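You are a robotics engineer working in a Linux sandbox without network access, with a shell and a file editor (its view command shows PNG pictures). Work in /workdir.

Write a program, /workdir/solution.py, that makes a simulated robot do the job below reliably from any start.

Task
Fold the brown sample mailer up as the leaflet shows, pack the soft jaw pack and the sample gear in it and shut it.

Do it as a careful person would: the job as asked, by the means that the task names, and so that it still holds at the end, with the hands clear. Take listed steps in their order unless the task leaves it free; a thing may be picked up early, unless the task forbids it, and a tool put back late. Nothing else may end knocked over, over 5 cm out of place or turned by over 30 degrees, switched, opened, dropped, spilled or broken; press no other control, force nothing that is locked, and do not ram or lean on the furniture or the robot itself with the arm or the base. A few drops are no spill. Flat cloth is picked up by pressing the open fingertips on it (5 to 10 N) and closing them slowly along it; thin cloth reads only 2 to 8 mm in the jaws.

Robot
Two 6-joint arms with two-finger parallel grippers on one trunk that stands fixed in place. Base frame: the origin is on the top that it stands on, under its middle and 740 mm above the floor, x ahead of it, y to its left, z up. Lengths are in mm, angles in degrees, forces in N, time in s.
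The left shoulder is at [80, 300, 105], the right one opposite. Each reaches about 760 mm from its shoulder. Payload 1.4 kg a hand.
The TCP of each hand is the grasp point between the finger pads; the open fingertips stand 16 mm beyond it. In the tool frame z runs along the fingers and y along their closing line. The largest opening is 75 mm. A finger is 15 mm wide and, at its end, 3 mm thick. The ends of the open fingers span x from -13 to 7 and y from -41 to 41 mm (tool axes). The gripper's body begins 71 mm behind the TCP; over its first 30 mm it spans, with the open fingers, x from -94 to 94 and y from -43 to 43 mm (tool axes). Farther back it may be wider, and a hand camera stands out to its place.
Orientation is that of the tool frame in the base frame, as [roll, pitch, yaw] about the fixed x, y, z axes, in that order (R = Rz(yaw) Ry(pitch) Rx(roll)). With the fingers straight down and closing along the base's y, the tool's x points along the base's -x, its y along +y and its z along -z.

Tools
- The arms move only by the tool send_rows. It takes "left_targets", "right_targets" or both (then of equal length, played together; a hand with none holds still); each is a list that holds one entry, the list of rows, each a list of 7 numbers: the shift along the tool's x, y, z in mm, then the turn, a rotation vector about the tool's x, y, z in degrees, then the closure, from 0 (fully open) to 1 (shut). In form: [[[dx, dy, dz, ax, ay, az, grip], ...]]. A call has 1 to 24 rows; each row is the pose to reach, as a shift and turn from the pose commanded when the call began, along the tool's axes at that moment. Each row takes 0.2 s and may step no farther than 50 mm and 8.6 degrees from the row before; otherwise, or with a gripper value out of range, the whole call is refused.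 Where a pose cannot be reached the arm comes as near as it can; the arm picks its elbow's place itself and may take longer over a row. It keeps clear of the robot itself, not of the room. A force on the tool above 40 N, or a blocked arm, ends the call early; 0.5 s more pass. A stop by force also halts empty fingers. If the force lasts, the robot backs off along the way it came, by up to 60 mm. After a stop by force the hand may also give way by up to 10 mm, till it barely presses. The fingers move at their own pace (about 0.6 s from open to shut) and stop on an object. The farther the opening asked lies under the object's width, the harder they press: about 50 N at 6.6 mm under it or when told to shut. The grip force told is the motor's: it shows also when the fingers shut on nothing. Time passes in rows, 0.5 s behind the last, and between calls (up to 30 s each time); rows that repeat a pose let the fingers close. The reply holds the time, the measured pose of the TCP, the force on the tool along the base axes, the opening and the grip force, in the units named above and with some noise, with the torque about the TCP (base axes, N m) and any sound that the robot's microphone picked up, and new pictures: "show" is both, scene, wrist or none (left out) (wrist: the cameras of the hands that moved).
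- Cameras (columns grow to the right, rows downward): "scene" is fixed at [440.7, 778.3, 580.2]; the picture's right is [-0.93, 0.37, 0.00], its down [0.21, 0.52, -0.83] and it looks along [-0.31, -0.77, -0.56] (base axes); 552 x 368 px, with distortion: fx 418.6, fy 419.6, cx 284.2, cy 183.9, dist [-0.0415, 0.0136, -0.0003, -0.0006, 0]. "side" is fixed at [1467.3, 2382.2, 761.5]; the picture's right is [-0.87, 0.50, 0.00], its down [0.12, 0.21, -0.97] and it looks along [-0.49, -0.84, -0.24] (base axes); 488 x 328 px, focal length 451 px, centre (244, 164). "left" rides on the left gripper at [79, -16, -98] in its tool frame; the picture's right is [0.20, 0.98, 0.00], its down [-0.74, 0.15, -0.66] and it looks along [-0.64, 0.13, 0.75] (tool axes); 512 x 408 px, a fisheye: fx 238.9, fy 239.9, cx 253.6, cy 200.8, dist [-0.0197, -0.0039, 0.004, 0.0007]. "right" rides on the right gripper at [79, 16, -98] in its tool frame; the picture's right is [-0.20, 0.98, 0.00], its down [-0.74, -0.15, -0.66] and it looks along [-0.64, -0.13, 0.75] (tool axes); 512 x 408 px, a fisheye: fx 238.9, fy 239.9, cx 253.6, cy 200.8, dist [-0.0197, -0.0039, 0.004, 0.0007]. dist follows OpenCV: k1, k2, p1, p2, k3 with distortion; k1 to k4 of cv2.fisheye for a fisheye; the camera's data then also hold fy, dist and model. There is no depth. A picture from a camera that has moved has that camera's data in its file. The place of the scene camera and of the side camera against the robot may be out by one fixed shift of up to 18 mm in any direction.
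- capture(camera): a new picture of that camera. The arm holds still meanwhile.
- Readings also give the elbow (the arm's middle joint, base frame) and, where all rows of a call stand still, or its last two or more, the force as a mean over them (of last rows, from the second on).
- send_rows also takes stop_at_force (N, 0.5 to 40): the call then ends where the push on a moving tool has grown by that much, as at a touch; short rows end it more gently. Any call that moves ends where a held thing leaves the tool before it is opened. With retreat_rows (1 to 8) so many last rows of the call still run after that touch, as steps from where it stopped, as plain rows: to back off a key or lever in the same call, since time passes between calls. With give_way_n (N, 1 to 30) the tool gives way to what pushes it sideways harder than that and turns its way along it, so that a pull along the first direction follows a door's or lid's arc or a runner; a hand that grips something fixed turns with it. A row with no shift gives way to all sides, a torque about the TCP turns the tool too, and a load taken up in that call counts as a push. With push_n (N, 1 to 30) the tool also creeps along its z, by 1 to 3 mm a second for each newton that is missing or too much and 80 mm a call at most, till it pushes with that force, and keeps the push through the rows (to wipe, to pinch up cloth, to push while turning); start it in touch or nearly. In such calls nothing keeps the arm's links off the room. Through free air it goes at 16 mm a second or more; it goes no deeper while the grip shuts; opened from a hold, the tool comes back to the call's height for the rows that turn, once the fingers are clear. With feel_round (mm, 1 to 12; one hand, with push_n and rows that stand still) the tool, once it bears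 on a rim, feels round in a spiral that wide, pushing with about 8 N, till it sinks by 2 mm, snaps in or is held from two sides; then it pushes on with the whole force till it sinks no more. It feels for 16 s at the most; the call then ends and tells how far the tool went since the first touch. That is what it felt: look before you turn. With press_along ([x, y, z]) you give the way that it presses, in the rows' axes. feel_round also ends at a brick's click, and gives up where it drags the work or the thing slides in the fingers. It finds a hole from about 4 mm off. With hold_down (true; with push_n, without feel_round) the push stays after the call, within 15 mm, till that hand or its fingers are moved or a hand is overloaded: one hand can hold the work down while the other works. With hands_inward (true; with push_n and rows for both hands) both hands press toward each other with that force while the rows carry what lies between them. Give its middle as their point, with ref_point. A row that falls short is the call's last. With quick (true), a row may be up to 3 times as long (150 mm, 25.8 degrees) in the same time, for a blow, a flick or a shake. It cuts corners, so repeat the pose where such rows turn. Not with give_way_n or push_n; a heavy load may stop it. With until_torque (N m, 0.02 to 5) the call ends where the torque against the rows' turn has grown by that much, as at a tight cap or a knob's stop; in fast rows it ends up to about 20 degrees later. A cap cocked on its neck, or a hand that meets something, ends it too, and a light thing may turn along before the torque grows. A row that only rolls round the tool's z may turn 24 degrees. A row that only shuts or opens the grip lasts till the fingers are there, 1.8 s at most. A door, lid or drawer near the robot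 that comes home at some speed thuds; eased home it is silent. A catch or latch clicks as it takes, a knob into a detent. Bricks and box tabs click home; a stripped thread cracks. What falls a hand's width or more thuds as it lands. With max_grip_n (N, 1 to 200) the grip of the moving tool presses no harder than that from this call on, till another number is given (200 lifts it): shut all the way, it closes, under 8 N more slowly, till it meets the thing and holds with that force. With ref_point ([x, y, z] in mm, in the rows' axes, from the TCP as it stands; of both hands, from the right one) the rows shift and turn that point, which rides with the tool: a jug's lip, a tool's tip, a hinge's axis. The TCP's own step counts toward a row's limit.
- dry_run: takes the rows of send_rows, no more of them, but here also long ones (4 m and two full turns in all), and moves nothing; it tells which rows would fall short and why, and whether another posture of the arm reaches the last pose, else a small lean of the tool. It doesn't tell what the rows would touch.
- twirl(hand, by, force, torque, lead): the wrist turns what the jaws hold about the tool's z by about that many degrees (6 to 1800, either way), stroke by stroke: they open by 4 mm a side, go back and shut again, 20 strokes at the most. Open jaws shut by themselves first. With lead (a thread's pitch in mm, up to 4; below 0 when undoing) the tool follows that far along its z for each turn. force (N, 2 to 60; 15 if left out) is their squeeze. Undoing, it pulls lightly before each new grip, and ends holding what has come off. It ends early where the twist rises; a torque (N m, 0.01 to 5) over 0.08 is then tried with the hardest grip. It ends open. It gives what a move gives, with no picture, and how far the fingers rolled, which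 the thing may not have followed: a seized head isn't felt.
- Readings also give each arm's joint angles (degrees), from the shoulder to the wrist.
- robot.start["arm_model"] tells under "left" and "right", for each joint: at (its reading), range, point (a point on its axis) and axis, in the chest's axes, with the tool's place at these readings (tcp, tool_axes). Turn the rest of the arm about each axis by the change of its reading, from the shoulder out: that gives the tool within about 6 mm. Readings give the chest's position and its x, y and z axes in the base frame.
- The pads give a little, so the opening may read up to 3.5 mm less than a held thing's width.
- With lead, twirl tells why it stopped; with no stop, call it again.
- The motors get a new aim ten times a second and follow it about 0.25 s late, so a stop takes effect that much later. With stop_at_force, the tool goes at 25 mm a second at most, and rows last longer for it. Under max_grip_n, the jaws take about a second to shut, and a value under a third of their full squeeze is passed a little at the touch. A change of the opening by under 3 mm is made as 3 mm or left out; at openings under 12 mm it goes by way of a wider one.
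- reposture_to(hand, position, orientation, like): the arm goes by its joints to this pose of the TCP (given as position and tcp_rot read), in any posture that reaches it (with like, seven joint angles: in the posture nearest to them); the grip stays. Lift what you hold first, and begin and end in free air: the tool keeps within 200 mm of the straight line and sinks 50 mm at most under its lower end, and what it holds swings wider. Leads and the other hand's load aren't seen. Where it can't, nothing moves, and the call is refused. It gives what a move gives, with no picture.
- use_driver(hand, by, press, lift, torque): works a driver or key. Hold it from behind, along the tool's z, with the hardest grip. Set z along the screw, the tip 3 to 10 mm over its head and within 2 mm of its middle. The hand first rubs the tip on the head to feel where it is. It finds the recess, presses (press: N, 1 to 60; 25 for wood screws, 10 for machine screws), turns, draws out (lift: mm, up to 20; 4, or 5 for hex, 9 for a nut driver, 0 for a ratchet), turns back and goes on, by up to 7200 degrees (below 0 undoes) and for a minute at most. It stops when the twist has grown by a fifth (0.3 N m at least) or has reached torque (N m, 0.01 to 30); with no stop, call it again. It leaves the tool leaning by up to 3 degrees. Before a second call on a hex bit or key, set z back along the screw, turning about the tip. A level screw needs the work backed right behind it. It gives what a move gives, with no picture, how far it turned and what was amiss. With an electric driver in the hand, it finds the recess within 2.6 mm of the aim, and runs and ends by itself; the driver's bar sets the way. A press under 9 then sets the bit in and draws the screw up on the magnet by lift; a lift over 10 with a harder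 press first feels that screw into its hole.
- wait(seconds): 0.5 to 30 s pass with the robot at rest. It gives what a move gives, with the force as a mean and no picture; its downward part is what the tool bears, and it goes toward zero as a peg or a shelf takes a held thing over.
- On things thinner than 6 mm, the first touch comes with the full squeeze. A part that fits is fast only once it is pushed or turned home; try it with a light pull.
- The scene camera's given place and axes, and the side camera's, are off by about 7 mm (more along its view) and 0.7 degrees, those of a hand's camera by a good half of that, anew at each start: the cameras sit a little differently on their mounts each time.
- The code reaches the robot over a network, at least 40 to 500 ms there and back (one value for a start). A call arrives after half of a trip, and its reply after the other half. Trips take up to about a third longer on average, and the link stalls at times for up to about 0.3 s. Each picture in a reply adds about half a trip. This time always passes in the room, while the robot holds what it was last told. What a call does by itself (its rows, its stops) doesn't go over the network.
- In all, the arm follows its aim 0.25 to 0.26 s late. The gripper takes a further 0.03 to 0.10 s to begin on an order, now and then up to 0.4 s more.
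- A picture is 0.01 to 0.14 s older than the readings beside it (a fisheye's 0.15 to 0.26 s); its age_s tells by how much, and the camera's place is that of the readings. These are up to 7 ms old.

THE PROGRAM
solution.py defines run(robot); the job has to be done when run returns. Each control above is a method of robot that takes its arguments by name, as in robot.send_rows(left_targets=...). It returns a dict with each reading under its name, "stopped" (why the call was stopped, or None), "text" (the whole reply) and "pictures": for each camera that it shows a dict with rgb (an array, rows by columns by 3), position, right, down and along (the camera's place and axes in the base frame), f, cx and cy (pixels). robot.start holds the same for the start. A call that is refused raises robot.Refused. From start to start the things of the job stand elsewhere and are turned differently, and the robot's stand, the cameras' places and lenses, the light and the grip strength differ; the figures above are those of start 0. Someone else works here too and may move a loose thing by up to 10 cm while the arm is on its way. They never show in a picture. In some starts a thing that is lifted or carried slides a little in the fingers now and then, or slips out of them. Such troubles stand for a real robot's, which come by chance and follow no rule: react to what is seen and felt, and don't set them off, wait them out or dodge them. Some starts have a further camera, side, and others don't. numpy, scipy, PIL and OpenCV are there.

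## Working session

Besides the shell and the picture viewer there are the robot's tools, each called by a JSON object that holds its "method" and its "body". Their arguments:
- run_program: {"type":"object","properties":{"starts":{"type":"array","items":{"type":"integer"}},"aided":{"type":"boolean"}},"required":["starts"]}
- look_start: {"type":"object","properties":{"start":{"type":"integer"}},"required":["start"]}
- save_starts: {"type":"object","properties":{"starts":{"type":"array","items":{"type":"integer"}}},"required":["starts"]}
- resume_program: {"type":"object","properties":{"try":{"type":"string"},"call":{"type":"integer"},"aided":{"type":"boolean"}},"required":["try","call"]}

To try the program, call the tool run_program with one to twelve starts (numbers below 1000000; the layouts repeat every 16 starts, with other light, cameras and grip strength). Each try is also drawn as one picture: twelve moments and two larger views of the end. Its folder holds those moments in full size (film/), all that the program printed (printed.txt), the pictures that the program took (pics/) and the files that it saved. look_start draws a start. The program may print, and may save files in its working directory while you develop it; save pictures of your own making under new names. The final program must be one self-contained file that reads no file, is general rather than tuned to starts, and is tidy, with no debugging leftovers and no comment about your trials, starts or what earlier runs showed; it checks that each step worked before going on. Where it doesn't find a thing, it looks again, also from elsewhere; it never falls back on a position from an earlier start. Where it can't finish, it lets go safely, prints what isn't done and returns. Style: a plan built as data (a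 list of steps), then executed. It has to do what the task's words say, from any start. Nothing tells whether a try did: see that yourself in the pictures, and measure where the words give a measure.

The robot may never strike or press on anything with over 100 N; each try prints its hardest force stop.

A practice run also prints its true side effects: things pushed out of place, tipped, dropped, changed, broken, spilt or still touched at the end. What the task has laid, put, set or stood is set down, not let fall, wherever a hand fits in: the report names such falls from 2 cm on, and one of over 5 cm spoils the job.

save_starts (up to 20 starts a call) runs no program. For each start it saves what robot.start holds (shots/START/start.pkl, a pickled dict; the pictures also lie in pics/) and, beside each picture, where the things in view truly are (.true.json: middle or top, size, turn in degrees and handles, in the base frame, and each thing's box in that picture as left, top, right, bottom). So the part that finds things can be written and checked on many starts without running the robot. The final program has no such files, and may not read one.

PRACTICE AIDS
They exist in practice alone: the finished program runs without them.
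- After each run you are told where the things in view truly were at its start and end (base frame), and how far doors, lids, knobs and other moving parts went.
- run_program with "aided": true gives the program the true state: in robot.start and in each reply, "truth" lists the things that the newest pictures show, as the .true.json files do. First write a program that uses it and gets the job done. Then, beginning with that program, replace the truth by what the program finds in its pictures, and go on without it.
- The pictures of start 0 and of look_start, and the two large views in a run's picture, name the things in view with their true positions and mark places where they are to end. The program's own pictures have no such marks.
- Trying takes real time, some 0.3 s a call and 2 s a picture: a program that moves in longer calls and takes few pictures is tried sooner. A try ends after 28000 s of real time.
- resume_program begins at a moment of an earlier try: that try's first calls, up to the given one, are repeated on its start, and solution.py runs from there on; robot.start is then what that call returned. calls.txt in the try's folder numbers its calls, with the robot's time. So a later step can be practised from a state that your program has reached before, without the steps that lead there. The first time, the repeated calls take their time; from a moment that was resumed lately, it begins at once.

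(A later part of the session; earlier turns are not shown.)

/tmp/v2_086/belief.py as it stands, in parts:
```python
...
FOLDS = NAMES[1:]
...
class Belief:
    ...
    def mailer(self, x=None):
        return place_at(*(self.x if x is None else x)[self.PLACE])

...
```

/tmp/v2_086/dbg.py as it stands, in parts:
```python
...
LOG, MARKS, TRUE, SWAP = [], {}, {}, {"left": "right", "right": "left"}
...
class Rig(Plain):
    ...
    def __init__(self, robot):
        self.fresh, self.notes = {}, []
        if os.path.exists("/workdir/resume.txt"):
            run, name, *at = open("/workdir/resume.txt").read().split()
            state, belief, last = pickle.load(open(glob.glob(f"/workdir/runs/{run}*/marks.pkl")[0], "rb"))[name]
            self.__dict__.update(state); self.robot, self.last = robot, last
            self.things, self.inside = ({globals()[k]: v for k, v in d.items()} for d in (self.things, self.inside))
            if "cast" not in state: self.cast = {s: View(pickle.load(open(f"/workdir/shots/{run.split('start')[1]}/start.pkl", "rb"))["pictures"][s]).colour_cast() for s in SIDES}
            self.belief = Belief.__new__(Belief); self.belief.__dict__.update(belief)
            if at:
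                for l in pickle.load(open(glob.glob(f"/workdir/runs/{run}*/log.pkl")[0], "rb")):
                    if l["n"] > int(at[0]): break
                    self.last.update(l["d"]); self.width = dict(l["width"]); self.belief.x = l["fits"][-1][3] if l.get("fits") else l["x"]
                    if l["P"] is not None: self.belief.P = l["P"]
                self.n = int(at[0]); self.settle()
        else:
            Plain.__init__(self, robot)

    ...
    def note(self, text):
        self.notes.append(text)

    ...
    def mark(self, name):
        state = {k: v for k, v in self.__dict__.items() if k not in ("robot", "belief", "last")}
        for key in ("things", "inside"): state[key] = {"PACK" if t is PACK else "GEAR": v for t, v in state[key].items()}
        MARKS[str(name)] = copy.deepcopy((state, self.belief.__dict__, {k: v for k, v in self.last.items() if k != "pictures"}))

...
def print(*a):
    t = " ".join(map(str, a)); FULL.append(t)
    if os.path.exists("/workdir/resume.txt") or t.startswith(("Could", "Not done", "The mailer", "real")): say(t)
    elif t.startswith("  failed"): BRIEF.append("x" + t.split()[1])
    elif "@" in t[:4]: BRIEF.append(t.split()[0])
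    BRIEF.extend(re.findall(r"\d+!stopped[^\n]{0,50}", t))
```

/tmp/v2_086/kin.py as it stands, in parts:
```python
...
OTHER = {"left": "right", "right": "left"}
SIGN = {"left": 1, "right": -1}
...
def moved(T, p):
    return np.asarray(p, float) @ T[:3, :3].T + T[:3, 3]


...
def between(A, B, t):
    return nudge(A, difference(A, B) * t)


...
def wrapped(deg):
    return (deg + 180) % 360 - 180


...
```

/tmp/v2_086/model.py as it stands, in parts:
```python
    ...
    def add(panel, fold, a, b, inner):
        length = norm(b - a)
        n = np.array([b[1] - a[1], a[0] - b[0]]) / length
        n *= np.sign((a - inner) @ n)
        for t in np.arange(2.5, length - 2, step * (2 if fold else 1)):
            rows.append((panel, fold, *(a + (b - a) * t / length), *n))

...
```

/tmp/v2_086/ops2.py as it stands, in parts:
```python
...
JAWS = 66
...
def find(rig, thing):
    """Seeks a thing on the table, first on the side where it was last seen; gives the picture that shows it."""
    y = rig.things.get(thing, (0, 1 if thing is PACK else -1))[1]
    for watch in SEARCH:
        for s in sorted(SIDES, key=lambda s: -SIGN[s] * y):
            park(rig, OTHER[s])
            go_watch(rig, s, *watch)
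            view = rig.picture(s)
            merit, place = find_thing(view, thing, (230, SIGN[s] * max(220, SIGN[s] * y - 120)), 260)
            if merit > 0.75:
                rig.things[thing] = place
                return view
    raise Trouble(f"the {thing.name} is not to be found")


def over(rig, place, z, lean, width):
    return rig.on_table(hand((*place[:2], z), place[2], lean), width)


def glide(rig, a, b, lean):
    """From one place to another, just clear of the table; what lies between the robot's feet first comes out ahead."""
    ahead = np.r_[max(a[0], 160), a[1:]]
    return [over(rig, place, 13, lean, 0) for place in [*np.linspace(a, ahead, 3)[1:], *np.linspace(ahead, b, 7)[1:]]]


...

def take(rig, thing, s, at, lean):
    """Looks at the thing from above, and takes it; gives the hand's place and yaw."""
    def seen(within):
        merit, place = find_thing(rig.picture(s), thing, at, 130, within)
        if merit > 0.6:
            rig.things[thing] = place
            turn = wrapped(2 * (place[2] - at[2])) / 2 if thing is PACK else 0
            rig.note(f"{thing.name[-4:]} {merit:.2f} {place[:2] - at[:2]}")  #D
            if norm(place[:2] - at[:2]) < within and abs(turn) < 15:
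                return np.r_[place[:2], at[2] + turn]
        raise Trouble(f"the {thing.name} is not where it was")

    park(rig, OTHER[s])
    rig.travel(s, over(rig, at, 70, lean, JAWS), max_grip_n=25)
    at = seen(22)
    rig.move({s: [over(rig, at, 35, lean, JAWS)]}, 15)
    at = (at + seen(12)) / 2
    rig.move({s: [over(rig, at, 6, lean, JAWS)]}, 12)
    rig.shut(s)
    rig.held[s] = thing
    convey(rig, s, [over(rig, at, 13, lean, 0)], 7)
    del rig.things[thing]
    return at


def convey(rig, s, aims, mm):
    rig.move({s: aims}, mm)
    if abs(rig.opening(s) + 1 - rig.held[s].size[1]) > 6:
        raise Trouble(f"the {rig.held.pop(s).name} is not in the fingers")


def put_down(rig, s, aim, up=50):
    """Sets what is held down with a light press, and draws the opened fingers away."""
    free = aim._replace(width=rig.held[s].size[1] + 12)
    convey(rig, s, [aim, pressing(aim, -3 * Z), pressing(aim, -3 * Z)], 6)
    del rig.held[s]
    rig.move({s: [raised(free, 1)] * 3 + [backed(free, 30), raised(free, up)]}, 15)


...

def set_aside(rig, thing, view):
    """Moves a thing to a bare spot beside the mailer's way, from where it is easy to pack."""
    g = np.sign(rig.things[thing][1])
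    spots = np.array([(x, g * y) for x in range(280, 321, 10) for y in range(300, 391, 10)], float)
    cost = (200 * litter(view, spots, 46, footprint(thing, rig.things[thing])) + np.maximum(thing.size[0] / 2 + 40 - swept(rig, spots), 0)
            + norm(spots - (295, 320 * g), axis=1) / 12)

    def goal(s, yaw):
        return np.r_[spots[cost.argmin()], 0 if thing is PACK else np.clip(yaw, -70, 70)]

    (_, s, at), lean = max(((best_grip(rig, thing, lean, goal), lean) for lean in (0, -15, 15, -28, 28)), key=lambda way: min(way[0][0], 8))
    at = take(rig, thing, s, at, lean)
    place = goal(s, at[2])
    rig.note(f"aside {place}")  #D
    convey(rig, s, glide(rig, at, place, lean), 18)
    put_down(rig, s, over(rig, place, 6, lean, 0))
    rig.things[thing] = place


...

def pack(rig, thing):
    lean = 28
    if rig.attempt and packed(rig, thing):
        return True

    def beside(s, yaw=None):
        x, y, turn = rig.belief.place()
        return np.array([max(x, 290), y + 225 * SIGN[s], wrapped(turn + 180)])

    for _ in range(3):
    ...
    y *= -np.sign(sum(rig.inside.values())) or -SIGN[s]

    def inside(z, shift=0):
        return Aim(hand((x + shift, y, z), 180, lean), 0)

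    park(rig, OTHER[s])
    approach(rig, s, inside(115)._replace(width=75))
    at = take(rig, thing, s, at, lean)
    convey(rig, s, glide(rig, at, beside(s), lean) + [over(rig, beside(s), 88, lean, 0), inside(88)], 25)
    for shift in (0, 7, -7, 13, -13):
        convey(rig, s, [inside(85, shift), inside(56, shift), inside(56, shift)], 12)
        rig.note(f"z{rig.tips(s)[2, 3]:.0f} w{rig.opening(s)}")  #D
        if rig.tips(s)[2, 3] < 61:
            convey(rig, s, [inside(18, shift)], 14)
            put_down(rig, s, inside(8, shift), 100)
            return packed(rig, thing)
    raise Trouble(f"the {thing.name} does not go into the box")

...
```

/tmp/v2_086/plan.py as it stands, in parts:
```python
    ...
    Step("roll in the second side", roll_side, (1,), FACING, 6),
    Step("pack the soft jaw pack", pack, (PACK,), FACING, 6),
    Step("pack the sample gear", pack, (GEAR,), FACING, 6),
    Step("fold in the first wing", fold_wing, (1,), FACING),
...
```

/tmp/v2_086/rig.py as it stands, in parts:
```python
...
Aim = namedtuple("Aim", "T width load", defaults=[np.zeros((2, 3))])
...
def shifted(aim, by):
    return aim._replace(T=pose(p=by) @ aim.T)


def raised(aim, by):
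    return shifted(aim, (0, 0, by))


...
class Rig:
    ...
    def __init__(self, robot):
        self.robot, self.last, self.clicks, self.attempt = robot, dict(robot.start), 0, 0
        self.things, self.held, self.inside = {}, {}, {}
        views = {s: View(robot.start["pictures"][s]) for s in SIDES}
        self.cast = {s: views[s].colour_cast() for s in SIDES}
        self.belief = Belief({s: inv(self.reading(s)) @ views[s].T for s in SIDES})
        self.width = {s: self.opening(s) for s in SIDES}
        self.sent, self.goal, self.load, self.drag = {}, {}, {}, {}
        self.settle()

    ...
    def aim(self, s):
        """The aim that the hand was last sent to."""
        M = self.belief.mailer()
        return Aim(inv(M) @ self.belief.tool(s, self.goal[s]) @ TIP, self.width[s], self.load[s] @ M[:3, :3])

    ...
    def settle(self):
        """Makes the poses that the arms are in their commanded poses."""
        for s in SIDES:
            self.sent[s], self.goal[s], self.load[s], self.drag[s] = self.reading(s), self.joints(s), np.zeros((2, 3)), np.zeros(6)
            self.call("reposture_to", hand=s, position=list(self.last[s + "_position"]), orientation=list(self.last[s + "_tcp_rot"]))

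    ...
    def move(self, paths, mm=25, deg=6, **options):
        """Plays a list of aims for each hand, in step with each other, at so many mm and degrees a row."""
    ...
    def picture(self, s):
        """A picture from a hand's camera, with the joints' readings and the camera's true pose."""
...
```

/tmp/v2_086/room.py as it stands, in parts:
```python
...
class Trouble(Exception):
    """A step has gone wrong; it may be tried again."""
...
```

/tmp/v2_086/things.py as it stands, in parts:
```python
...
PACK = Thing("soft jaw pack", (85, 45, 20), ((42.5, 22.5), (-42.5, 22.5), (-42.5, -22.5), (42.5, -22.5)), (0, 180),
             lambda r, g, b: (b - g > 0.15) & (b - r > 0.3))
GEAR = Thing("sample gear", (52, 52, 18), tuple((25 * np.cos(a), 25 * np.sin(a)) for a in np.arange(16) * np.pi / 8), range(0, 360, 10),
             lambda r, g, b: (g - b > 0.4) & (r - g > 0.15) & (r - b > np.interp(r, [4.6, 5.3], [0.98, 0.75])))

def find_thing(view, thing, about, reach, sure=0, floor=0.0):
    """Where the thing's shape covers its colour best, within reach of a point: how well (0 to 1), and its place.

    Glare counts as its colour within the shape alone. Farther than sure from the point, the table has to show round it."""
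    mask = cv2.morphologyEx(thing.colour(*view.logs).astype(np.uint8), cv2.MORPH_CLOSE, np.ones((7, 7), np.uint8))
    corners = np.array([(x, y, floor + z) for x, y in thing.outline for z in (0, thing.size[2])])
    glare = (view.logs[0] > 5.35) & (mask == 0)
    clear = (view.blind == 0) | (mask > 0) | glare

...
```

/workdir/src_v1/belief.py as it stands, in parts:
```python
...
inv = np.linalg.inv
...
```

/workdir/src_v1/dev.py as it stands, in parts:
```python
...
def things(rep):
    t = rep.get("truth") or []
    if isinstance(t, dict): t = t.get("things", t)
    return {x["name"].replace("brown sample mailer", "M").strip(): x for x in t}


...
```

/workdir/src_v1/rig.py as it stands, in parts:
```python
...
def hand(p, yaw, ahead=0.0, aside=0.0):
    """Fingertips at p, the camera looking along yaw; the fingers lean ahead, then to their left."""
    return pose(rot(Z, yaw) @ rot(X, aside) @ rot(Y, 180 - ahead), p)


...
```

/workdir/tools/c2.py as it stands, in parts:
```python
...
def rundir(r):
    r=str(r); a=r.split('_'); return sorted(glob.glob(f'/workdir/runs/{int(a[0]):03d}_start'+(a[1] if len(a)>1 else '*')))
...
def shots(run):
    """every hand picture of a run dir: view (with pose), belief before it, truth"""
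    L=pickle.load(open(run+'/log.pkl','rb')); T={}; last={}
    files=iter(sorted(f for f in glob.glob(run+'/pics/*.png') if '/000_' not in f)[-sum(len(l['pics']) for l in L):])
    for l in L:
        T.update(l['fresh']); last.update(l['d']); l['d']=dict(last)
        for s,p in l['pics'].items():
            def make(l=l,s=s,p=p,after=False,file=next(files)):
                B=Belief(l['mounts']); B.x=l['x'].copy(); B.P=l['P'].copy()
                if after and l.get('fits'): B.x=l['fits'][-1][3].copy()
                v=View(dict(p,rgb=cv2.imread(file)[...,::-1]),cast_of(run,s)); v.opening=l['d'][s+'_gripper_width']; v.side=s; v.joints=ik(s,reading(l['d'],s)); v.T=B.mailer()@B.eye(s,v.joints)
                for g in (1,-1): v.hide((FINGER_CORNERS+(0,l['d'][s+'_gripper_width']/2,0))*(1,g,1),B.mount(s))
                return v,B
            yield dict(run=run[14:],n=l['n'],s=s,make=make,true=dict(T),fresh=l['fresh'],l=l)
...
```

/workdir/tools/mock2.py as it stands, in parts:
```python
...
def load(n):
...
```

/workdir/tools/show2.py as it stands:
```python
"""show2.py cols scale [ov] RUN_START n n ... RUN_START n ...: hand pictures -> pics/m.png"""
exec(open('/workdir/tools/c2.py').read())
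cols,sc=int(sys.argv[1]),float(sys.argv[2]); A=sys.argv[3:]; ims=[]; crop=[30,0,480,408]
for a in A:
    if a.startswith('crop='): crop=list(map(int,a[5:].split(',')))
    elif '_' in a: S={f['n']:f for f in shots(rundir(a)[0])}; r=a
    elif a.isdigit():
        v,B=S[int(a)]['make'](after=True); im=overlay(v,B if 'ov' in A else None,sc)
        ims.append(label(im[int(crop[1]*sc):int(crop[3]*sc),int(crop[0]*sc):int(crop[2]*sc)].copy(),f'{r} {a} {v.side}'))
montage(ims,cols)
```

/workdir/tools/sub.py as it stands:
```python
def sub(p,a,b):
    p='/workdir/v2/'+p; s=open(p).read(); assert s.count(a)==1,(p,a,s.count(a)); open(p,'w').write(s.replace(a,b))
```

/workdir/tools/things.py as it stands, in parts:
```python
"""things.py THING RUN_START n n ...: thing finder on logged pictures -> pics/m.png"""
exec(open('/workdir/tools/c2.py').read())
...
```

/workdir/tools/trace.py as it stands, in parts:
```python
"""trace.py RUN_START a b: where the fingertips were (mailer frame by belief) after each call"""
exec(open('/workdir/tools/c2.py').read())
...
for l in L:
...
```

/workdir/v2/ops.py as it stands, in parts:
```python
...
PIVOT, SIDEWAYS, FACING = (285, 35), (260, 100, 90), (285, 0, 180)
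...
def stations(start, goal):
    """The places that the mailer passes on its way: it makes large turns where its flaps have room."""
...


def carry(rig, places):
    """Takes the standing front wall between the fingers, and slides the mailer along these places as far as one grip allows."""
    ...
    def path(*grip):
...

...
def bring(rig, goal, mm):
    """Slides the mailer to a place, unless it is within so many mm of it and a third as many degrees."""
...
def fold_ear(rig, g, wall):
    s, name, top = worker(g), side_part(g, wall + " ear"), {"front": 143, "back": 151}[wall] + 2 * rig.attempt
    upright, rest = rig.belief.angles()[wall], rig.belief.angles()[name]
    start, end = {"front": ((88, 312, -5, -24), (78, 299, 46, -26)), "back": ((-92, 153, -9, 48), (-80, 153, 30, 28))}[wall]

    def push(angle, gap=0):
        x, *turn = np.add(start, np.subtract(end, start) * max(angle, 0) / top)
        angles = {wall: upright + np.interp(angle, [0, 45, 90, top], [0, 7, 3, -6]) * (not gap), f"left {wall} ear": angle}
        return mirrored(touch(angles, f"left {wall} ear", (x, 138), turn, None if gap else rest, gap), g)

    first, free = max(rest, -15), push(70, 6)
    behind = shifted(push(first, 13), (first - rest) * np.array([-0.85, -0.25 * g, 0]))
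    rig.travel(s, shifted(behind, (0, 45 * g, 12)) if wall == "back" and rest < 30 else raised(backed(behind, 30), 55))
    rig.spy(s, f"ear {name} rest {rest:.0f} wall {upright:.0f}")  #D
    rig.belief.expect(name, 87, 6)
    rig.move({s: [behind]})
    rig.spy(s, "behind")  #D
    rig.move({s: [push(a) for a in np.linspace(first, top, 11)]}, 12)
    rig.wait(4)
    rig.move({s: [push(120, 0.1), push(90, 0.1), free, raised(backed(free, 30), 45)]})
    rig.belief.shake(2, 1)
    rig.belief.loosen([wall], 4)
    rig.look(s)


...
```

{"method": "run_program", "body": {"starts": [48113,52706], "aided": true}}

```text
start 48113: the program ran to its end; ended at 488 s after 221 calls; force stops 0; side effects: none; picture: runs/090_start48113/film.png
truly, at the start (base frame, mm): brown sample mailer middle [240.0, 112.0, 2.0], turned 54.0 degrees; soft jaw pack middle [177.0, 381.0, 10.0], turned 63.0 degrees; brown sample mailer inside top [237.0, 115.0, 3.0], turned 54.0 degrees; sample gear middle [137.0, -140.0, 9.0], turned 31.0 degrees; chuck piston middle [220.0, 675.0, 19.0], turned 90.0 degrees; knurled work stop middle [210.0, 585.0, 7.0], turned 90.0 degrees; chuck cover middle [85.0, 620.0, 12.0], turned 110.0 degrees; thumb nut middle [315.0, -388.0, 7.0], turned 90.0 degrees; thumb nut middle [250.0, -388.0, 7.0], turned 90.0 degrees; saddle clamp middle [255.0, -468.0, 8.0], turned 97.0 degrees; ribbed hand grip middle [165.0, -379.0, 24.0], turned 90.0 degrees; knob holder middle [165.0, -378.0, 4.0], turned 90.0 degrees; saddle clamp middle [255.0, -543.0, 8.0], turned 85.0 degrees; half shell middle [165.0, -468.0, 8.0], turned 84.0 degrees; brown sample mailer left front ear middle [240.0, -35.0, 2.0], turned to -0.0 degrees (shut 90.0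, open 0.0); brown sample mailer right lid wing middle [163.0, 302.0, 2.0], turned to 0.0 degrees (shut 90.0, open 0.0)
truly, at the end (base frame, mm): brown sample mailer middle [290.0, 9.0, 2.0], turned -90.0 degrees; soft jaw pack middle [284.0, 393.0, 10.0], turned 0.0 degrees; brown sample mailer inside top [294.0, 9.0, 3.0], turned -90.0 degrees; sample gear middle [284.0, -349.0, 9.0], turned 32.0 degrees; brown sample mailer right front ear middle [239.0, -88.0, 40.0], turned to 87.4 degrees (shut 90.0, open 0.0); brown sample mailer left front ear middle [238.0, 104.0, 40.0], turned to 88.6 degrees (shut 90.0, open 0.0); brown sample mailer right back ear middle [337.0, -88.0, 39.0], turned to 86.8 degrees (shut 90.0, open 0.0); brown sample mailer right outer wall middle [291.0, -120.0, 2.0], turned to 0.1 degrees (shut 90.0, open 0.0); brown sample mailer left outer wall middle [290.0, 138.0, 2.0], turned to 0.1 degrees (shut 90.0, open 0.0); brown sample mailer left wall top middle [290.0, 171.0, 2.0], turned to -0.6 degrees (shut 90.0, open 0.0); brown sample mailer left inner wall middle [290.0, 204.0, 8.0], turned to 12.8 degrees (shut 90.0, open 0.0); brown sample mailer left back ear middle [337.0, 103.0, 39.0], turned to 90.6 degrees (shut 90.0, open 0.0); brown sample mailer right lid wing middle [411.0, -100.0, 97.0], turned to 0.1 degrees (shut 90.0, open 0.0); brown sample mailer front wall middle [217.0, 8.0, 27.0], turned to 56.7 degrees (shut 90.0, open 0.0); brown sample mailer right wall top middle [291.0, -154.0, 2.0], turned to -0.7 degrees (shut 90.0, open 0.0); brown sample mailer back wall middle [360.0, 9.0, 29.0], turned to 64.3 degrees (shut 90.0, open 0.0)
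truly, parts that move: brown sample mailer left front ear turns from 90 (shut) to 0 (open) degrees: -0 at the start, -0 to 153.1 on the way, 88.6 at the end; brown sample mailer right lid wing turns from 90 (shut) to 0 (open) degrees: 0 at the start, 0 to 0.1 on the way, 0.1 at the end; brown sample mailer right outer wall turns from 90 (shut) to 0 (open) degrees: -0 at the start, -0.2 to 0.6 on the way, 0.1 at the end; brown sample mailer right back ear turns from 90 (shut) to 0 (open) degrees: 0 at the start, -31.5 to 150 on the way, 86.8 at the end; brown sample mailer right wall top turns from 90 (shut) to 0 (open) degrees: 0 at the start, -0.8 to 1.4 on the way, -0.7 at the end; brown sample mailer right inner wall turns from 90 (shut) to 0 (open) degrees: 0 at the start, 0 to 31.2 on the way, 12.9 at the end; brown sample mailer right front ear turns from 90 (shut) to 0 (open) degrees: -0 at the start, -0 to 150.9 on the way, 87.4 at the end; brown sample mailer back wall turns from 90 (shut) to 0 (open) degrees: -0 at the start, -0.1 to 148 on the way, 64.3 at the end
real 536s cpu 25s
0@26 1@41 2@56 3@68 4@83 5@104 6@133 7@161 8@173 9@197 10@221 
9@197 front=57 lfe=88[83] 
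   180 ear le

start 52706: the program ran to its end; ended at 477 s after 235 calls; force stops 0; side effects: none; picture: runs/090_start52706/film.png
truly, at the start (base frame, mm): brown sample mailer middle [237.0, 88.0, 2.0], turned 119.0 degrees; soft jaw pack middle [204.0, 385.0, 10.0], turned 147.0 degrees; brown sample mailer inside top [233.0, 86.0, 3.0], turned 119.0 degrees; sample gear middle [261.0, -220.0, 9.0], turned -144.0 degrees; knurled work stop middle [210.0, 585.0, 7.0], turned 90.0 degrees; thumb nut middle [315.0, -388.0, 7.0], turned 90.0 degrees; chuck cover middle [85.0, 620.0, 12.0], turned 110.0 degrees; chuck piston middle [220.0, 675.0, 19.0], turned 90.0 degrees; thumb nut middle [250.0, -388.0, 7.0], turned 90.0 degrees; saddle clamp middle [255.0, -468.0, 8.0], turned 97.0 degrees; brown sample mailer left inner wall middle [333.0, -83.0, 2.0], turned to 0.0 degrees (shut 90.0, open 0.0); ribbed hand grip middle [165.0, -379.0, 24.0], turned 90.0 degrees; knob holder middle [165.0, -378.0, 4.0], turned 90.0 degrees; brown sample mailer left wall top middle [316.0, -54.0, 2.0], turned to 0.0 degrees (shut 90.0, open 0.0); brown sample mailer right inner wall middle [141.0, 259.0, 2.0], turned to 0.0 degrees (shut 90.0, open 0.0); saddle clamp middle [255.0, -543.0, 8.0], turned 85.0 degrees
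truly, at the end (base frame, mm): brown sample mailer middle [290.0, 15.0, 2.0], turned -93.0 degrees; soft jaw pack middle [204.0, 385.0, 10.0], turned 147.0 degrees; brown sample mailer inside top [294.0, 15.0, 3.0], turned -93.0 degrees; sample gear middle [287.0, -340.0, 9.0], turned -143.0 degrees; brown sample mailer right front ear middle [240.0, -78.0, 38.0], turned to 89.7 degrees (shut 90.0, open 0.0); brown sample mailer left front ear middle [249.0, 112.0, 38.0], turned to 88.6 degrees (shut 90.0, open 0.0); brown sample mailer right back ear middle [330.0, -82.0, 38.0], turned to 90.5 degrees (shut 90.0, open 0.0); brown sample mailer left outer wall middle [296.0, 144.0, 2.0], turned to 0.1 degrees (shut 90.0, open 0.0); brown sample mailer left wall top middle [297.0, 177.0, 2.0], turned to -1.0 degrees (shut 90.0, open 0.0); brown sample mailer left back ear middle [339.0, 107.0, 38.0], turned to 90.7 degrees (shut 90.0, open 0.0); brown sample mailer right outer wall middle [284.0, -114.0, 2.0], turned to 0.2 degrees (shut 90.0, open 0.0); brown sample mailer left inner wall middle [299.0, 210.0, 7.0], turned to 11.3 degrees (shut 90.0, open 0.0); brown sample mailer front wall middle [221.0, 18.0, 29.0], turned to 66.3 degrees (shut 90.0, open 0.0); brown sample mailer right lid wing middle [405.0, -100.0, 96.0], turned to 0.3 degrees (shut 90.0, open 0.0); brown sample mailer right wall top middle [282.0, -148.0, 2.0], turned to -1.0 degrees (shut 90.0, open 0.0); brown sample mailer back wall middle [358.0, 12.0, 30.0], turned to 66.7 degrees (shut 90.0, open 0.0)
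truly, parts that move: brown sample mailer left inner wall turns from 90 (shut) to 0 (open) degrees: 0 at the start, 0 to 31.7 on the way, 11.3 at the end; brown sample mailer left wall top turns from 90 (shut) to 0 (open) degrees: 0 at the start, -1.1 to 1.3 on the way, -1 at the end; brown sample mailer right inner wall turns from 90 (shut) to 0 (open) degrees: 0 at the start, 0 to 31.3 on the way, 12.7 at the end; brown sample mailer right front ear turns from 90 (shut) to 0 (open) degrees: -0 at the start, -0.1 to 151.6 on the way, 89.7 at the end; brown sample mailer front wall turns from 90 (shut) to 0 (open) degrees: 0 at the start, 0 to 133.9 on the way, 66.3 at the end; brown sample mailer right outer wall turns from 90 (shut) to 0 (open) degrees: -0 at the start, -0.2 to 0.3 on the way, 0.2 at the end; brown sample mailer right wall top turns from 90 (shut) to 0 (open) degrees: 0 at the start, -1.1 to 1.5 on the way, -1 at the end; brown sample mailer right back ear turns from 90 (shut) to 0 (open) degrees: 0 at the start, -61.5 to 156.5 on the way, 90.5 at the end
Could not lift the edge of the second side yet.
Could not fold in the ears of the second side yet.
real 538s cpu 25s
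0@26 1@28 2@49 3@61 4@75 5@94 6@123 7@150 x161 8@172 x196 9@211 10@235 
9@211 lfe=90 
   203 ear left front ear
```

```bash
cd /workdir; sed -n '/^5@/,$p' runs/090_start52706/status.txt | cut -c1-200; echo; sed -n '/^5@/,$p' runs/090_start48113/status.txt | cut -c1-200; python3 tools/trace.py 90_52706 172 197 | cut -c1-200
```

```text
5@94 tuck=14 carry left [-1, -35, 8] 19/19 right [-283.    0.] 1 at-6.0 w55.4 z-1.3 w51.3 g11.8
6@123 front=72[78] back=148[89] lid=-36[-23] tuck=13[5] rw=-6[0] low4.4 [-270.4  -54.6    3.8] 
   106 swung r(-46,-55,150) e(-2,0,0) w0.0 front=72 back=89 lid=8 tuck=16 
   108 left r(-200,-53,20) e(-0,2,-2) w0.0 back=44 lid=1 
   110 in r(-102,-57,25) e(1,-2,-0) w0.0  
   114 squashed r(-17,-56,23) e(-7,-1,-2) w0.0 back=148 lid=-34 tuck=13 lbe=-29 rbe=-29 rw=-6 
   116 squashed r(-17,-56,23) e(-6,-1,-2) w0.0 lbe=-32 rbe=-32
7@150 front=77 back=81 lid=-22 lbe=-29[-34] ri=11 rw=-1 carry left [-1, 35, 8] 15/23 carry right [-1, -35, 8] 5/5 left [  36.  -225.7] -1 at-3.9 w55.7 z0.5 w55.4 g9.9
Could not lift the edge of the second side yet.
  failed 161 right [ 36.  225.7] 1 at-8.8 w53.4 z-0.5 w51.9 g0.1
8@172 li=13 right [ 36.  225.7] 1 at-0.7 at-7.7 w55.7 z-0.4 w55.7 g8.1
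Could not fold in the ears of the second side yet.
  failed 196 front=69 lfe=86 lbe=90 
   179 ear left back ear rest -33 wall 82 r(-118,168,41) e(-2,-1,-1) w20.6  
   181 behind r(-116,125,28) e(0,1,-2) w0.0  
   188 ear left front ear rest -0 wall 77 r(94,143,111) e(-0,-1,2) w0.0 lbe=90 
   190 behind r(82,138,26) e(-2,0,-1) w0.0 
9@211 lfe=90 
   203 ear left front ear rest 83 wall 70 r(31,137,118) e(0,-1,-0) w14.8  
   205 behind r(28,122,36) e(-1,1,-3) w0.0 
10@235 tuck=13 rfe=89[84] 
   218 ear right back ear rest -32 wall 80 l(-117,-168,41) e(-1,2,-0) w24.1  
   220 behind l(-114,-123,28) e(1,2,-2) w0.0  shifted [6. 0. 3.] 0.65 
   227 ear right front ear rest -0 wall 69 l(100,-144,104) e(-0,-0,-0) w0.0 back=67 rbe=91 
   229 behind l(90,-138,20) e(1,-1,-2) w0.0 
real 538s cpu 25s

5@104 tuck=12 carry left [-1, -35, 8] 31/31 right [-283.    0.] 1 at-1.7 at-5.3 w52.6 z0.5 w51.3 g12.8
6@133 back=147[86] lid=-35[-19] tuck=13[5] lbe=-28[-16] rbe=-28[-35?] rw=-6[0] low4.7 [-269.7  -54.3    4.3] 
   116 swung r(-45,-55,149) e(-1,-0,-1) w0.0 back=90 lid=8 tuck=16 
   118 left r(-199,-53,19) e(1,2,-3) w0.0 back=44 lid=1 
   120 in r(-103,-56,26) e(-0,-1,0) w0.0  
   124 squashed r(-20,-54,22) e(-10,1,-2) w0.0 back=146 lid=-33 tuck=13 lbe=-26 rbe=-26 rw=-6 
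   126 squashed r(-20,-54,22) e(-10,1,-3) w0.0 lid=-35 lbe=-28 rbe=-28
7@161 back=78 lid=-17 lbe=-15 ri=13 rbe=-15 rw=-1 carry left [-1, 35, 8] 13/21 carry right [-1, -35, 8] 9/9 left [  36.  -225.7] -1 at-0.7 at-6.0 w56.0 z0.6 w55.9 g13.4
8@173 li=13 right [ 36.  225.7] 1 at-2.2 at-6.6 w57.6 z0.5 w56.6 g12.6
9@197 front=57 lfe=88[83] 
   180 ear left back ear rest -15 wall 79 r(-104,173,40) e(-2,-1,-0) w0.0  
   182 behind r(-101,128,25) e(1,-1,-3) w0.0  
   189 ear left front ear rest -0 wall 65 r(102,145,103) e(-0,1,1) w0.0 back=70 lbe=87 
   191 behind r(92,140,17) e(-0,2,-2) w0.0 
10@221 tuck=13 rfe=89 
   204 ear right back ear rest -15 wall 71 l(-108,-173,35) e(-2,1,1) w19.2  
   206 behind l(-104,-128,19) e(1,1,-2) w0.0  
   213 ear right front ear rest 0 wall 57 l(107,-145,96) e(0,-1,0) w0.0 back=64 rbe=91 
   215 behind l(96,-139,11) e(0,-1,-2) w0.0 
real 536s cpu 25s
172 capt l(-3,-294,118) e(2,0,-2) w74 g0 F(-0,0,-1) r(36,188,60) e(-0,1,1) w75 g0 F(0,1,-1) fit 0.93/0 M(285,6,178) true(287,15,-183)
173 send r(-30,314,121) e(-1,0,1) w75 g0 F(-1,-0,1)  
174 send l(15,-76,113) e(-1,3,-0) w30 g0 F(1,-2,-1)  
175 capt l(15,-76,113) e(-1,3,-0) w30 g0 F(1,-2,-1) fit 0.85/0 M(283,14,178) true(287,15,-183)
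176 send l(8,-30,26) e(2,-1,-2) w0 g0 F(0,-0,0)  
177 send l(7,-33,2) e(1,-4,-1) w0 g0 F(1,-1,18)  
178 send r(-118,168,41) e(-2,-1,-1) w21 g0 F(2,0,-0)  
179 capt r(-118,168,41) e(-2,-1,-1) w21 g0 F(2,0,-0) M(286,14,177) true(288,15,-183)
180 send r(-116,125,28) e(0,1,-2) w0 g0 F(-2,-1,-0)  
181 capt r(-116,125,28) e(0,1,-2) w0 g0 F(-2,-1,-0) M(286,14,177) true(288,15,-183)
182 send r(-46,55,34) e(-7,-4,5) w0 g0 F(1,0,0)  
183 wait  
184 send r(-14,136,105) e(-1,-0,1) w0 g0 F(0,0,0)  
185 capt r(-14,136,105) e(-1,-0,1) w0 g0 F(0,0,0) fit 0.81/0 M(286,14,177) true(288,15,-183)
186 send r(83,152,86) e(-12,8,-24) w0 g0 F(-0,-1,-1)  
187 send r(94,143,111) e(-0,-1,2) w0 g0 F(-0,1,-0)  
188 capt r(94,143,111) e(-0,-1,2) w0 g0 F(-0,1,-0) M(289,16,178) true(288,15,-183)
189 send l(10,-31,2) e(1,-3,-1) w0 g0 F(1,-1,18) r(82,138,26) e(-2,0,-1) w0 g0 F(-1,1,2)  
190 capt r(82,138,26) e(-2,0,-1) w0 g0 F(-1,1,2) M(289,16,178) true(288,15,-183)
191 send r(40,66,28) e(5,2,-4) w0 g0 F(-1,-0,2)  
192 wait  
193 send r(31,138,107) e(-0,1,2) w0 g0 F(1,-1,-1)  
194 capt r(31,138,107) e(-0,1,2) w0 g0 F(1,-1,-1) fit 0.87/0 M(289,16,178) true(288,15,-183)
195 send l(11,-28,44) e(-1,0,1) w0 g0 F(0,-0,-1)  
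196 send l(15,-78,115) e(-1,1,2) w0 g0 F(1,1,-0)  
197 send r(-22,314,119) e(-1,1,-1) w75 g0 F(0,-0,-0)  
```

```bash
cd /workdir; python3 - <<'E'
exec(open('/workdir/tools/c2.py').read())
L=pickle.load(open(rundir('90_52706')[0]+'/log.pkl','rb'))
for l in L:
    if l['pics'] and 114<=l['n']<=196:
        f=l['fresh']; print(l['n'],*l['pics'],{short:f[n]['now'] for n,short in (('left back ear','lbe'),('right back ear','rbe'),('back','b')) if n in f}, f"bel {l['x'][39+FOLDS.index('left back ear')]:.0f}")
        if 'left back ear' in f: e=f['left back ear']
print(e)
E
python3 tools/show2.py 3 1 90_52706 175 179 181
```

```text
114 right {'lbe': -28.9, 'rbe': -28.9, 'b': 147.5} bel -35
116 right {'lbe': -32.5, 'rbe': -32.5, 'b': 148.4} bel -35
123 left {} bel -35
125 left {'rbe': -32.9, 'b': 86.7} bel -34
130 left {'rbe': -32.8, 'b': 81.9} bel -34
134 right {'lbe': -33.3, 'b': 81.9} bel -34
139 right {'lbe': -29.4, 'b': 80.9} bel -34
142 left {'rbe': -32.4} bel -34
150 left {'rbe': -32.4} bel -34
153 right {'lbe': -29.4} bel -34
161 right {'lbe': -29.4} bel -34
163 right {'lbe': -29.4} bel -34
172 right {'lbe': -29.4} bel -34
175 left {'rbe': -32.3, 'b': 80.1} bel -33
179 right {'lbe': -29.4, 'rbe': -32.3, 'b': 80.1} bel -33
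181 right {'lbe': -29.4, 'rbe': -32.3, 'b': 80.1} bel 87
185 right {'lbe': 90.6, 'rbe': -32.3, 'b': 79.4} bel 87
188 right {'lbe': 90.5, 'rbe': -32.2, 'b': 79.4} bel 90
190 right {'lbe': 90.5, 'rbe': -32.2, 'b': 79.4} bel 90
194 right {'lbe': 90.5, 'rbe': -32.2, 'b': 79.4} bel 90
{'name': 'brown sample mailer right back ear', 'centre': [321.0, -82.0, 35.0], 'handles': [[301.0, -81.0, 35.0]], 'moves': 'turns', 'axis': [-0.18, 0.01, -0.98], 'pivot': [346.0, -83.0, 32.0], 'now': 90.5, 'shut_open': [90.0, 0.0]}
```

View /workdir/pics/m.png

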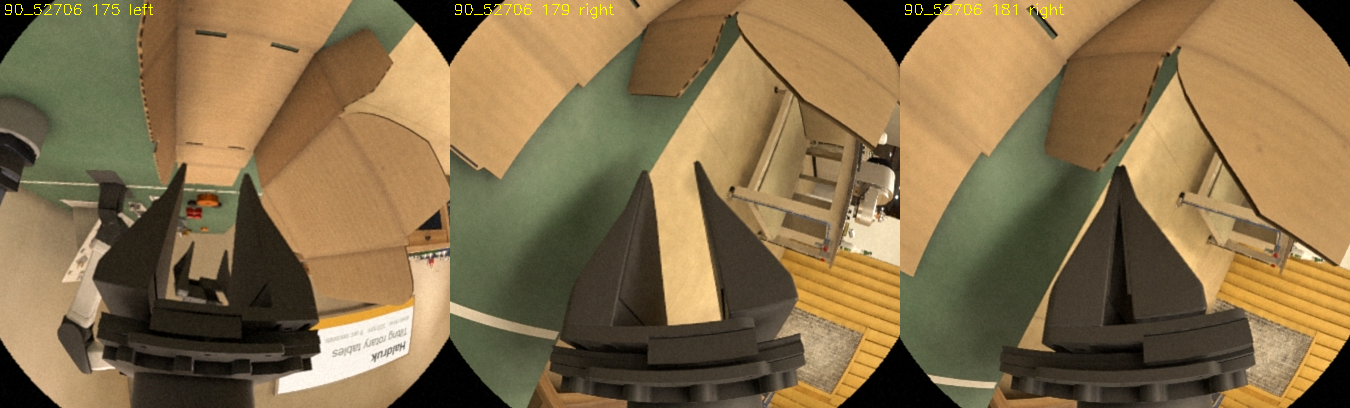

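```bash
cd /workdir; rm stop.txt; python3 - <<'E'
exec(open('tools/sub.py').read())
sub('ops.py','{"front": 143, "back": 151}','{"front": 145, "back": 151}')
sub('ops2.py','''    convey(rig, s, glide(rig, at, beside(s), lean) + [over(rig, beside(s), 88, lean, 0), inside(88)], 25)
''','''    if os.path.exists("/workdir/drop.txt"): fumble(rig, s, thing, glide(rig, at, beside(s), lean), over(rig, beside(s), 88, lean, 0), inside(88))  #D
    convey(rig, s, glide(rig, at, beside(s), lean) + [over(rig, beside(s), 88, lean, 0), inside(88)], 25)
''')
open('v2/dbg.py','a').write('''

DROPS = {}


def fumble(rig, s, thing, low, top, over_box):
    """drop.txt: lines 'pack 0.4 0.0' - successive drops at these shares of the way from the top of the lift to over the box"""
    todo = DROPS.setdefault(thing.name, [float(w) for l in open("/workdir/drop.txt") if l.split()[0] in thing.name for w in l.split()[1:]])
    if not todo: return
    t = todo.pop(0); aim = Aim(between(top.T, over_box.T, t), 0)
    rig.move({s: low + [top, aim]}, 25); rig.move({s: [aim._replace(width=thing.size[1] + 8)] * 5 + [aim] * 4})
    rig.settle(); rig.picture(OTHER[s]); rig.picture(s); e = TRUE[thing.name]
    print(f"  dropped {thing.name} at {aim.T[:3, 3]} -> {moved(inv(rig.belief.mailer()), e['centre'])} yaw {e['yaw']} tilt {e.get('tilt')}")
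    raise Trouble("the held thing left the tool")
''')
E
tools/mk2.sh; grep -E "^1[2-4]@" runs/085_start10010/status.txt runs/085_start5005/status.txt | cut -c1-220; printf 'pack 0.0 0.55\ngear 0.5 1.0\n' > drop.txt; echo 15 > stop.txt; echo "085_start10010 13" > resume.txt
```

```text
runs/085_start10010/status.txt:12@255 walls 88.7 88.9 
runs/085_start10010/status.txt:13@274 pack 0.92 [ 2. -3.] pack 0.85 [-5. -3.] z51 w44.7 inside 0.78
runs/085_start10010/status.txt:14@294 gear 0.96 [-2.  4.] gear 0.95 [0. 2.] z51 w51.9 inside 0.93
runs/085_start5005/status.txt:12@255 walls 89.4 90.2 
runs/085_start5005/status.txt:13@274 pack 0.96 [-2.  1.] pack 0.93 [ 0. -1.] z51 w44.5 inside 0.90
runs/085_start5005/status.txt:14@295 gear 0.95 [-1.  3.] gear 0.96 [0. 3.] z52 w51.7 inside 0.93
```

{"method": "resume_program", "body": {"try": "085_start10010", "call": 255, "aided": true}}

```text
start 10010: the program ran to its end; ended at 905 s after 100 calls; force stops 0; side effects: sample jaws was dropped, not set down; soft jaw pack was let fall 6 cm into its place; picture: runs/091_start10010/film.png
truly, at the start (base frame, mm): brown sample mailer middle [252.0, 108.0, 2.0], turned 121.0 degrees; soft jaw pack middle [298.0, 379.0, 10.0], turned -147.0 degrees; brown sample mailer inside top [248.0, 106.0, 3.0], turned 121.0 degrees; sample gear middle [145.0, -188.0, 9.0], turned -24.0 degrees; thumb nut middle [315.0, -388.0, 7.0], turned 90.0 degrees; brown sample mailer right front ear middle [263.0, 255.0, 2.0], turned to -0.0 degrees (shut 90.0, open 0.0); brown sample mailer front wall middle [326.0, 153.0, 2.0], turned to 0.0 degrees (shut 90.0, open 0.0); thumb nut middle [250.0, -388.0, 7.0], turned 90.0 degrees; saddle clamp middle [255.0, -468.0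, 8.0], turned 97.0 degrees; brown sample mailer right outer wall middle [185.0, 219.0, 2.0], turned to -0.0 degrees (shut 90.0, open 0.0); brown sample mailer right wall top middle [168.0, 248.0, 2.0], turned to 0.0 degrees (shut 90.0, open 0.0); ribbed hand grip middle [165.0, -379.0, 24.0], turned 90.0 degrees; brown sample mailer left inner wall middle [353.0, -60.0, 2.0], turned to 0.0 degrees (shut 90.0, open 0.0); brown sample mailer right inner wall middle [151.0, 276.0, 2.0], turned to 0.0 degrees (shut 90.0, open 0.0); brown sample mailer left front ear middle [387.0, 50.0, 2.0], turned to -0.0 degrees (shut 90.0, open 0.0); knob holder middle [165.0, -378.0, 4.0], turned 90.0 degrees
truly, at the end (base frame, mm): brown sample mailer middle [280.0, 0.0, 2.0], turned -90.0 degrees; soft jaw pack middle [292.0, 125.0, 23.0], turned -179.0 degrees; brown sample mailer inside top [284.0, 0.0, 3.0], turned -90.0 degrees; sample gear middle [286.0, -343.0, 9.0], turned -23.0 degrees; thumb nut middle [315.0, -388.0, 7.0], turned 90.0 degrees; thumb nut middle [250.0, -388.0, 7.0], turned 90.0 degrees; ribbed hand grip middle [165.0, -379.0, 24.0], turned 90.0 degrees; knob holder middle [165.0, -378.0, 4.0], turned 90.0 degrees; brown sample mailer right lid wing middle [359.0, -110.0, 114.0], turned to 0.3 degrees (shut 90.0, open 0.0); saddle clamp middle [255.0, -468.0, 8.0], turned 97.0 degrees; brown sample mailer right wall top middle [280.0, -96.0, 63.0], turned to 88.9 degrees (shut 90.0, open 0.0); brown sample mailer right outer wall middle [280.0, -99.0, 32.0], turned to 89.5 degrees (shut 90.0, open 0.0); brown sample mailer right back ear middle [312.0, -96.0, 31.0], turned to 89.5 degrees (shut 90.0, open 0.0); brown sample mailer right inner wall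 middle [280.0, -92.0, 33.0], turned to 90.4 degrees (shut 90.0, open 0.0); brown sample mailer right front ear middle [249.0, -96.0, 31.0], turned to 89.5 degrees (shut 90.0, open 0.0); brown sample mailer left lid wing middle [359.0, 109.0, 114.0], turned to -0.9 degrees (shut 90.0, open 0.0)
truly, parts that move: brown sample mailer right front ear turns from 90 (shut) to 0 (open) degrees: -0 at the start, -0.1 to 149.9 on the way, 89.5 at the end; brown sample mailer front wall turns from 90 (shut) to 0 (open) degrees: 0 at the start, 0 to 132.6 on the way, 89.5 at the end; brown sample mailer right outer wall turns from 90 (shut) to 0 (open) degrees: -0 at the start, -0.2 to 90.4 on the way, 89.5 at the end; brown sample mailer right wall top turns from 90 (shut) to 0 (open) degrees: 0 at the start, -1.1 to 96.5 on the way, 88.9 at the end; brown sample mailer left inner wall turns from 90 (shut) to 0 (open) degrees: 0 at the start, 0 to 111.2 on the way, 92.4 at the end; brown sample mailer right inner wall turns from 90 (shut) to 0 (open) degrees: 0 at the start, 0 to 108.4 on the way, 90.4 at the end; brown sample mailer left front ear turns from 90 (shut) to 0 (open) degrees: -0 at the start, -0 to 153 on the way, 89.5 at the end; brown sample mailer right back ear turns from 90 (shut) to 0 (open) degrees: 0 at the start, -58.4 to 152.5 on the way, 89.5 at the end
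  dropped soft jaw pack at [  -2.9 -225.    88. ] -> [   0.1 -226.8   10. ] yaw -180.0 tilt 0
Could not pack the soft jaw pack yet: the held thing left the tool.
  273 pack 0.94 [-1. -4.] pack 0.88 [2. 1.]
  dropped soft jaw pack at [  -3.  -117.7   88. ] -> [  -4.4 -118.8   23. ] yaw -179.0 tilt 90
Could not pack the soft jaw pack yet: the held thing left the tool.
  306 inside 0.00 inside 0.00 pack 0.91 [-1. -2.] pack 0.88 [-1. -1.]
Could not pack the soft jaw pack yet: the left hand cannot reach [324. 101.  83.].
  318 inside 0.00 inside 0.00
Could not pack the soft jaw pack yet: the left hand cannot reach [324. 102.  83.].
  335 carry right [-1, -35, 8] 1/1 inside 0.00 inside 0.00
Could not pack the soft jaw pack yet: the left hand cannot reach [322. 107.  83.].
  345 inside 0.00 inside 0.00
Could not pack the soft jaw pack yet: the left hand cannot reach [324. 102.  83.].
  355 inside 0.00 inside 0.00
Not done: pack the soft jaw pack; pack the sample gear; fold in the first wing; fold in the second wing; bend the tuck flap; shut the lid.
real 628s cpu 10s
 
  355 inside 0.00 inside 0.00
```

View /workdir/runs/091_start10010/film.png

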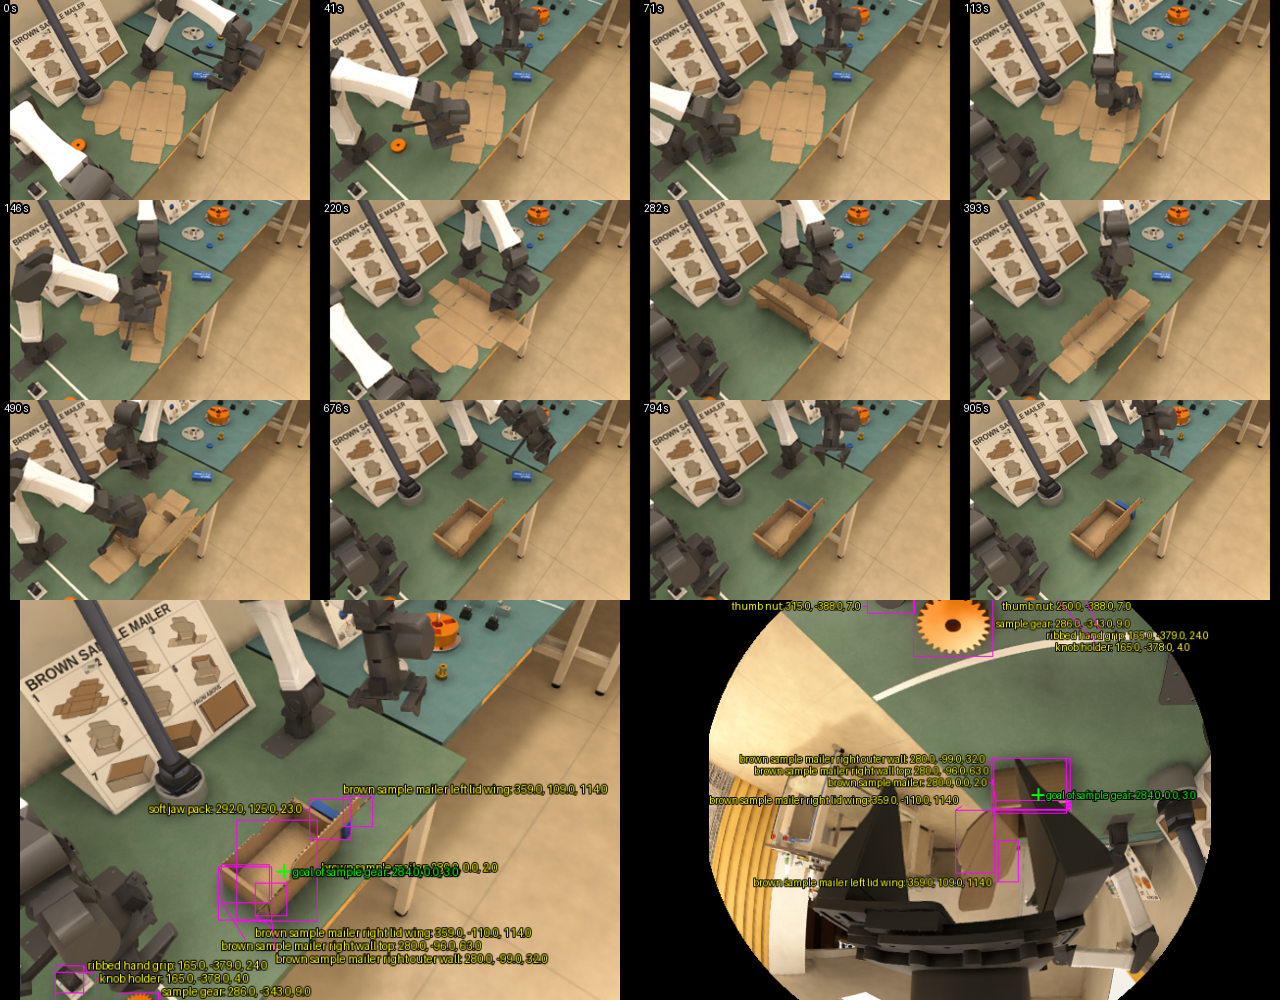

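```bash
cd /workdir; python3 - <<'E'
exec(open('tools/sub.py').read())
sub('things.py','''def find_thing(view, thing''','''def on_edge(thing):
    """The thing as it may stand after a fall."""
    length, width, height = thing.size
    return thing._replace(size=(length, height, width), outline=np.array([(1, 1), (-1, 1), (-1, -1), (1, -1)]) * (length / 2, height / 2))


def find_thing(view, thing''')
sub('ops2.py','''            merit, place = find_thing(view, thing, (230, SIGN[s] * max(220, SIGN[s] * y - 120)), 260)
            if merit > 0.75:
                rig.things[thing] = place
                return view
''','''            for shape in [thing, on_edge(thing)] if thing in rig.lifted else [thing]:
                merit, place = find_thing(view, shape, (230, SIGN[s] * max(220, SIGN[s] * y - 120)), 260)
                if merit > 0.75:
                    rig.things[thing] = place
                    return view
''')
sub('ops2.py','''def take(rig, thing, s, at, lean):
    """Looks at the thing from above, and takes it; gives the hand's place and yaw."""
    def seen(within):
        merit, place = find_thing(rig.picture(s), thing, at, 130, within)
''','''def lay_flat(rig, s, place, lean):
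    """Straddles a thing that stands on its edge, and tips it over away from the mailer."""
    aim = over(rig, place, 32, lean, JAWS)
    way = aim.T[:3, 1] * np.sign(aim.T[:3, 1] @ aim.T[:3, 3])
    rig.move({s: [raised(aim, 38), aim, shifted(aim, 48 * way), shifted(aim, 48 * way + 38 * Z)]}, 8)


def take(rig, thing, s, at, lean):
    """Looks at the thing from above, and takes it; gives the hand's place and yaw."""
    def seen(within):
        view = rig.picture(s)
        merit, place = find_thing(view, thing, at, 130, within)
        if thing in rig.lifted:
            upright, where = find_thing(view, on_edge(thing), at, 60, 60)
            rig.note(f"flat {merit:.2f} upright {upright:.2f} {where}")  #D
            if upright > max(merit + 0.03, 0.6):
                lay_flat(rig, s, np.r_[where[:2], at[2] + wrapped(2 * (where[2] - at[2])) / 2], lean)
                raise Trouble(f"the {thing.name} stood on its edge")
''')
sub('ops2.py','''    rig.held[s] = thing
''','''    rig.held[s] = thing
    rig.lifted.add(thing)
''')
sub('ops2.py','''    del rig.held[s]
''','''    rig.lifted.remove(rig.held.pop(s))
''')
sub('rig.py','''self.things, self.held, self.inside = {}, {}, {}''','''self.things, self.held, self.inside, self.lifted = {}, {}, {}, set()''')
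sub('dbg.py','''self.robot, self.last = robot, last''','''self.robot, self.last, self.lifted = robot, last, set()''')
sub('dbg.py','''("robot", "belief", "last")''','''("robot", "belief", "last", "lifted")''')
sub('ops2.py','''            break
        set_aside(rig, thing, view)
''','''            break
        make_way(rig, thing)
        set_aside(rig, thing, view)
        bring(rig, FACING, 18)
''')
sub('ops2.py','''def pack(rig, thing):
''','''def make_way(rig, thing):
    """Slides the box away from a thing that lies too close to it for the hand."""
    place = rig.belief.place()
    y = rig.things[thing][1] - place[1]
    if abs(y) < 200:
        carry(rig, stations(place, place - (0, np.sign(y) * min(220 - abs(y), 110), 0)))


def pack(rig, thing):
''')
sub('plan.py','''(PACK,), FACING, 6)''','''(PACK,), FACING, 8)''')
sub('plan.py','''(GEAR,), FACING, 6)''','''(GEAR,), FACING, 8)''')
E
tools/mk2.sh; printf 'pack 0.55\ngear 0.5 1.0\n' > drop.txt
```

```text
(no output)
```

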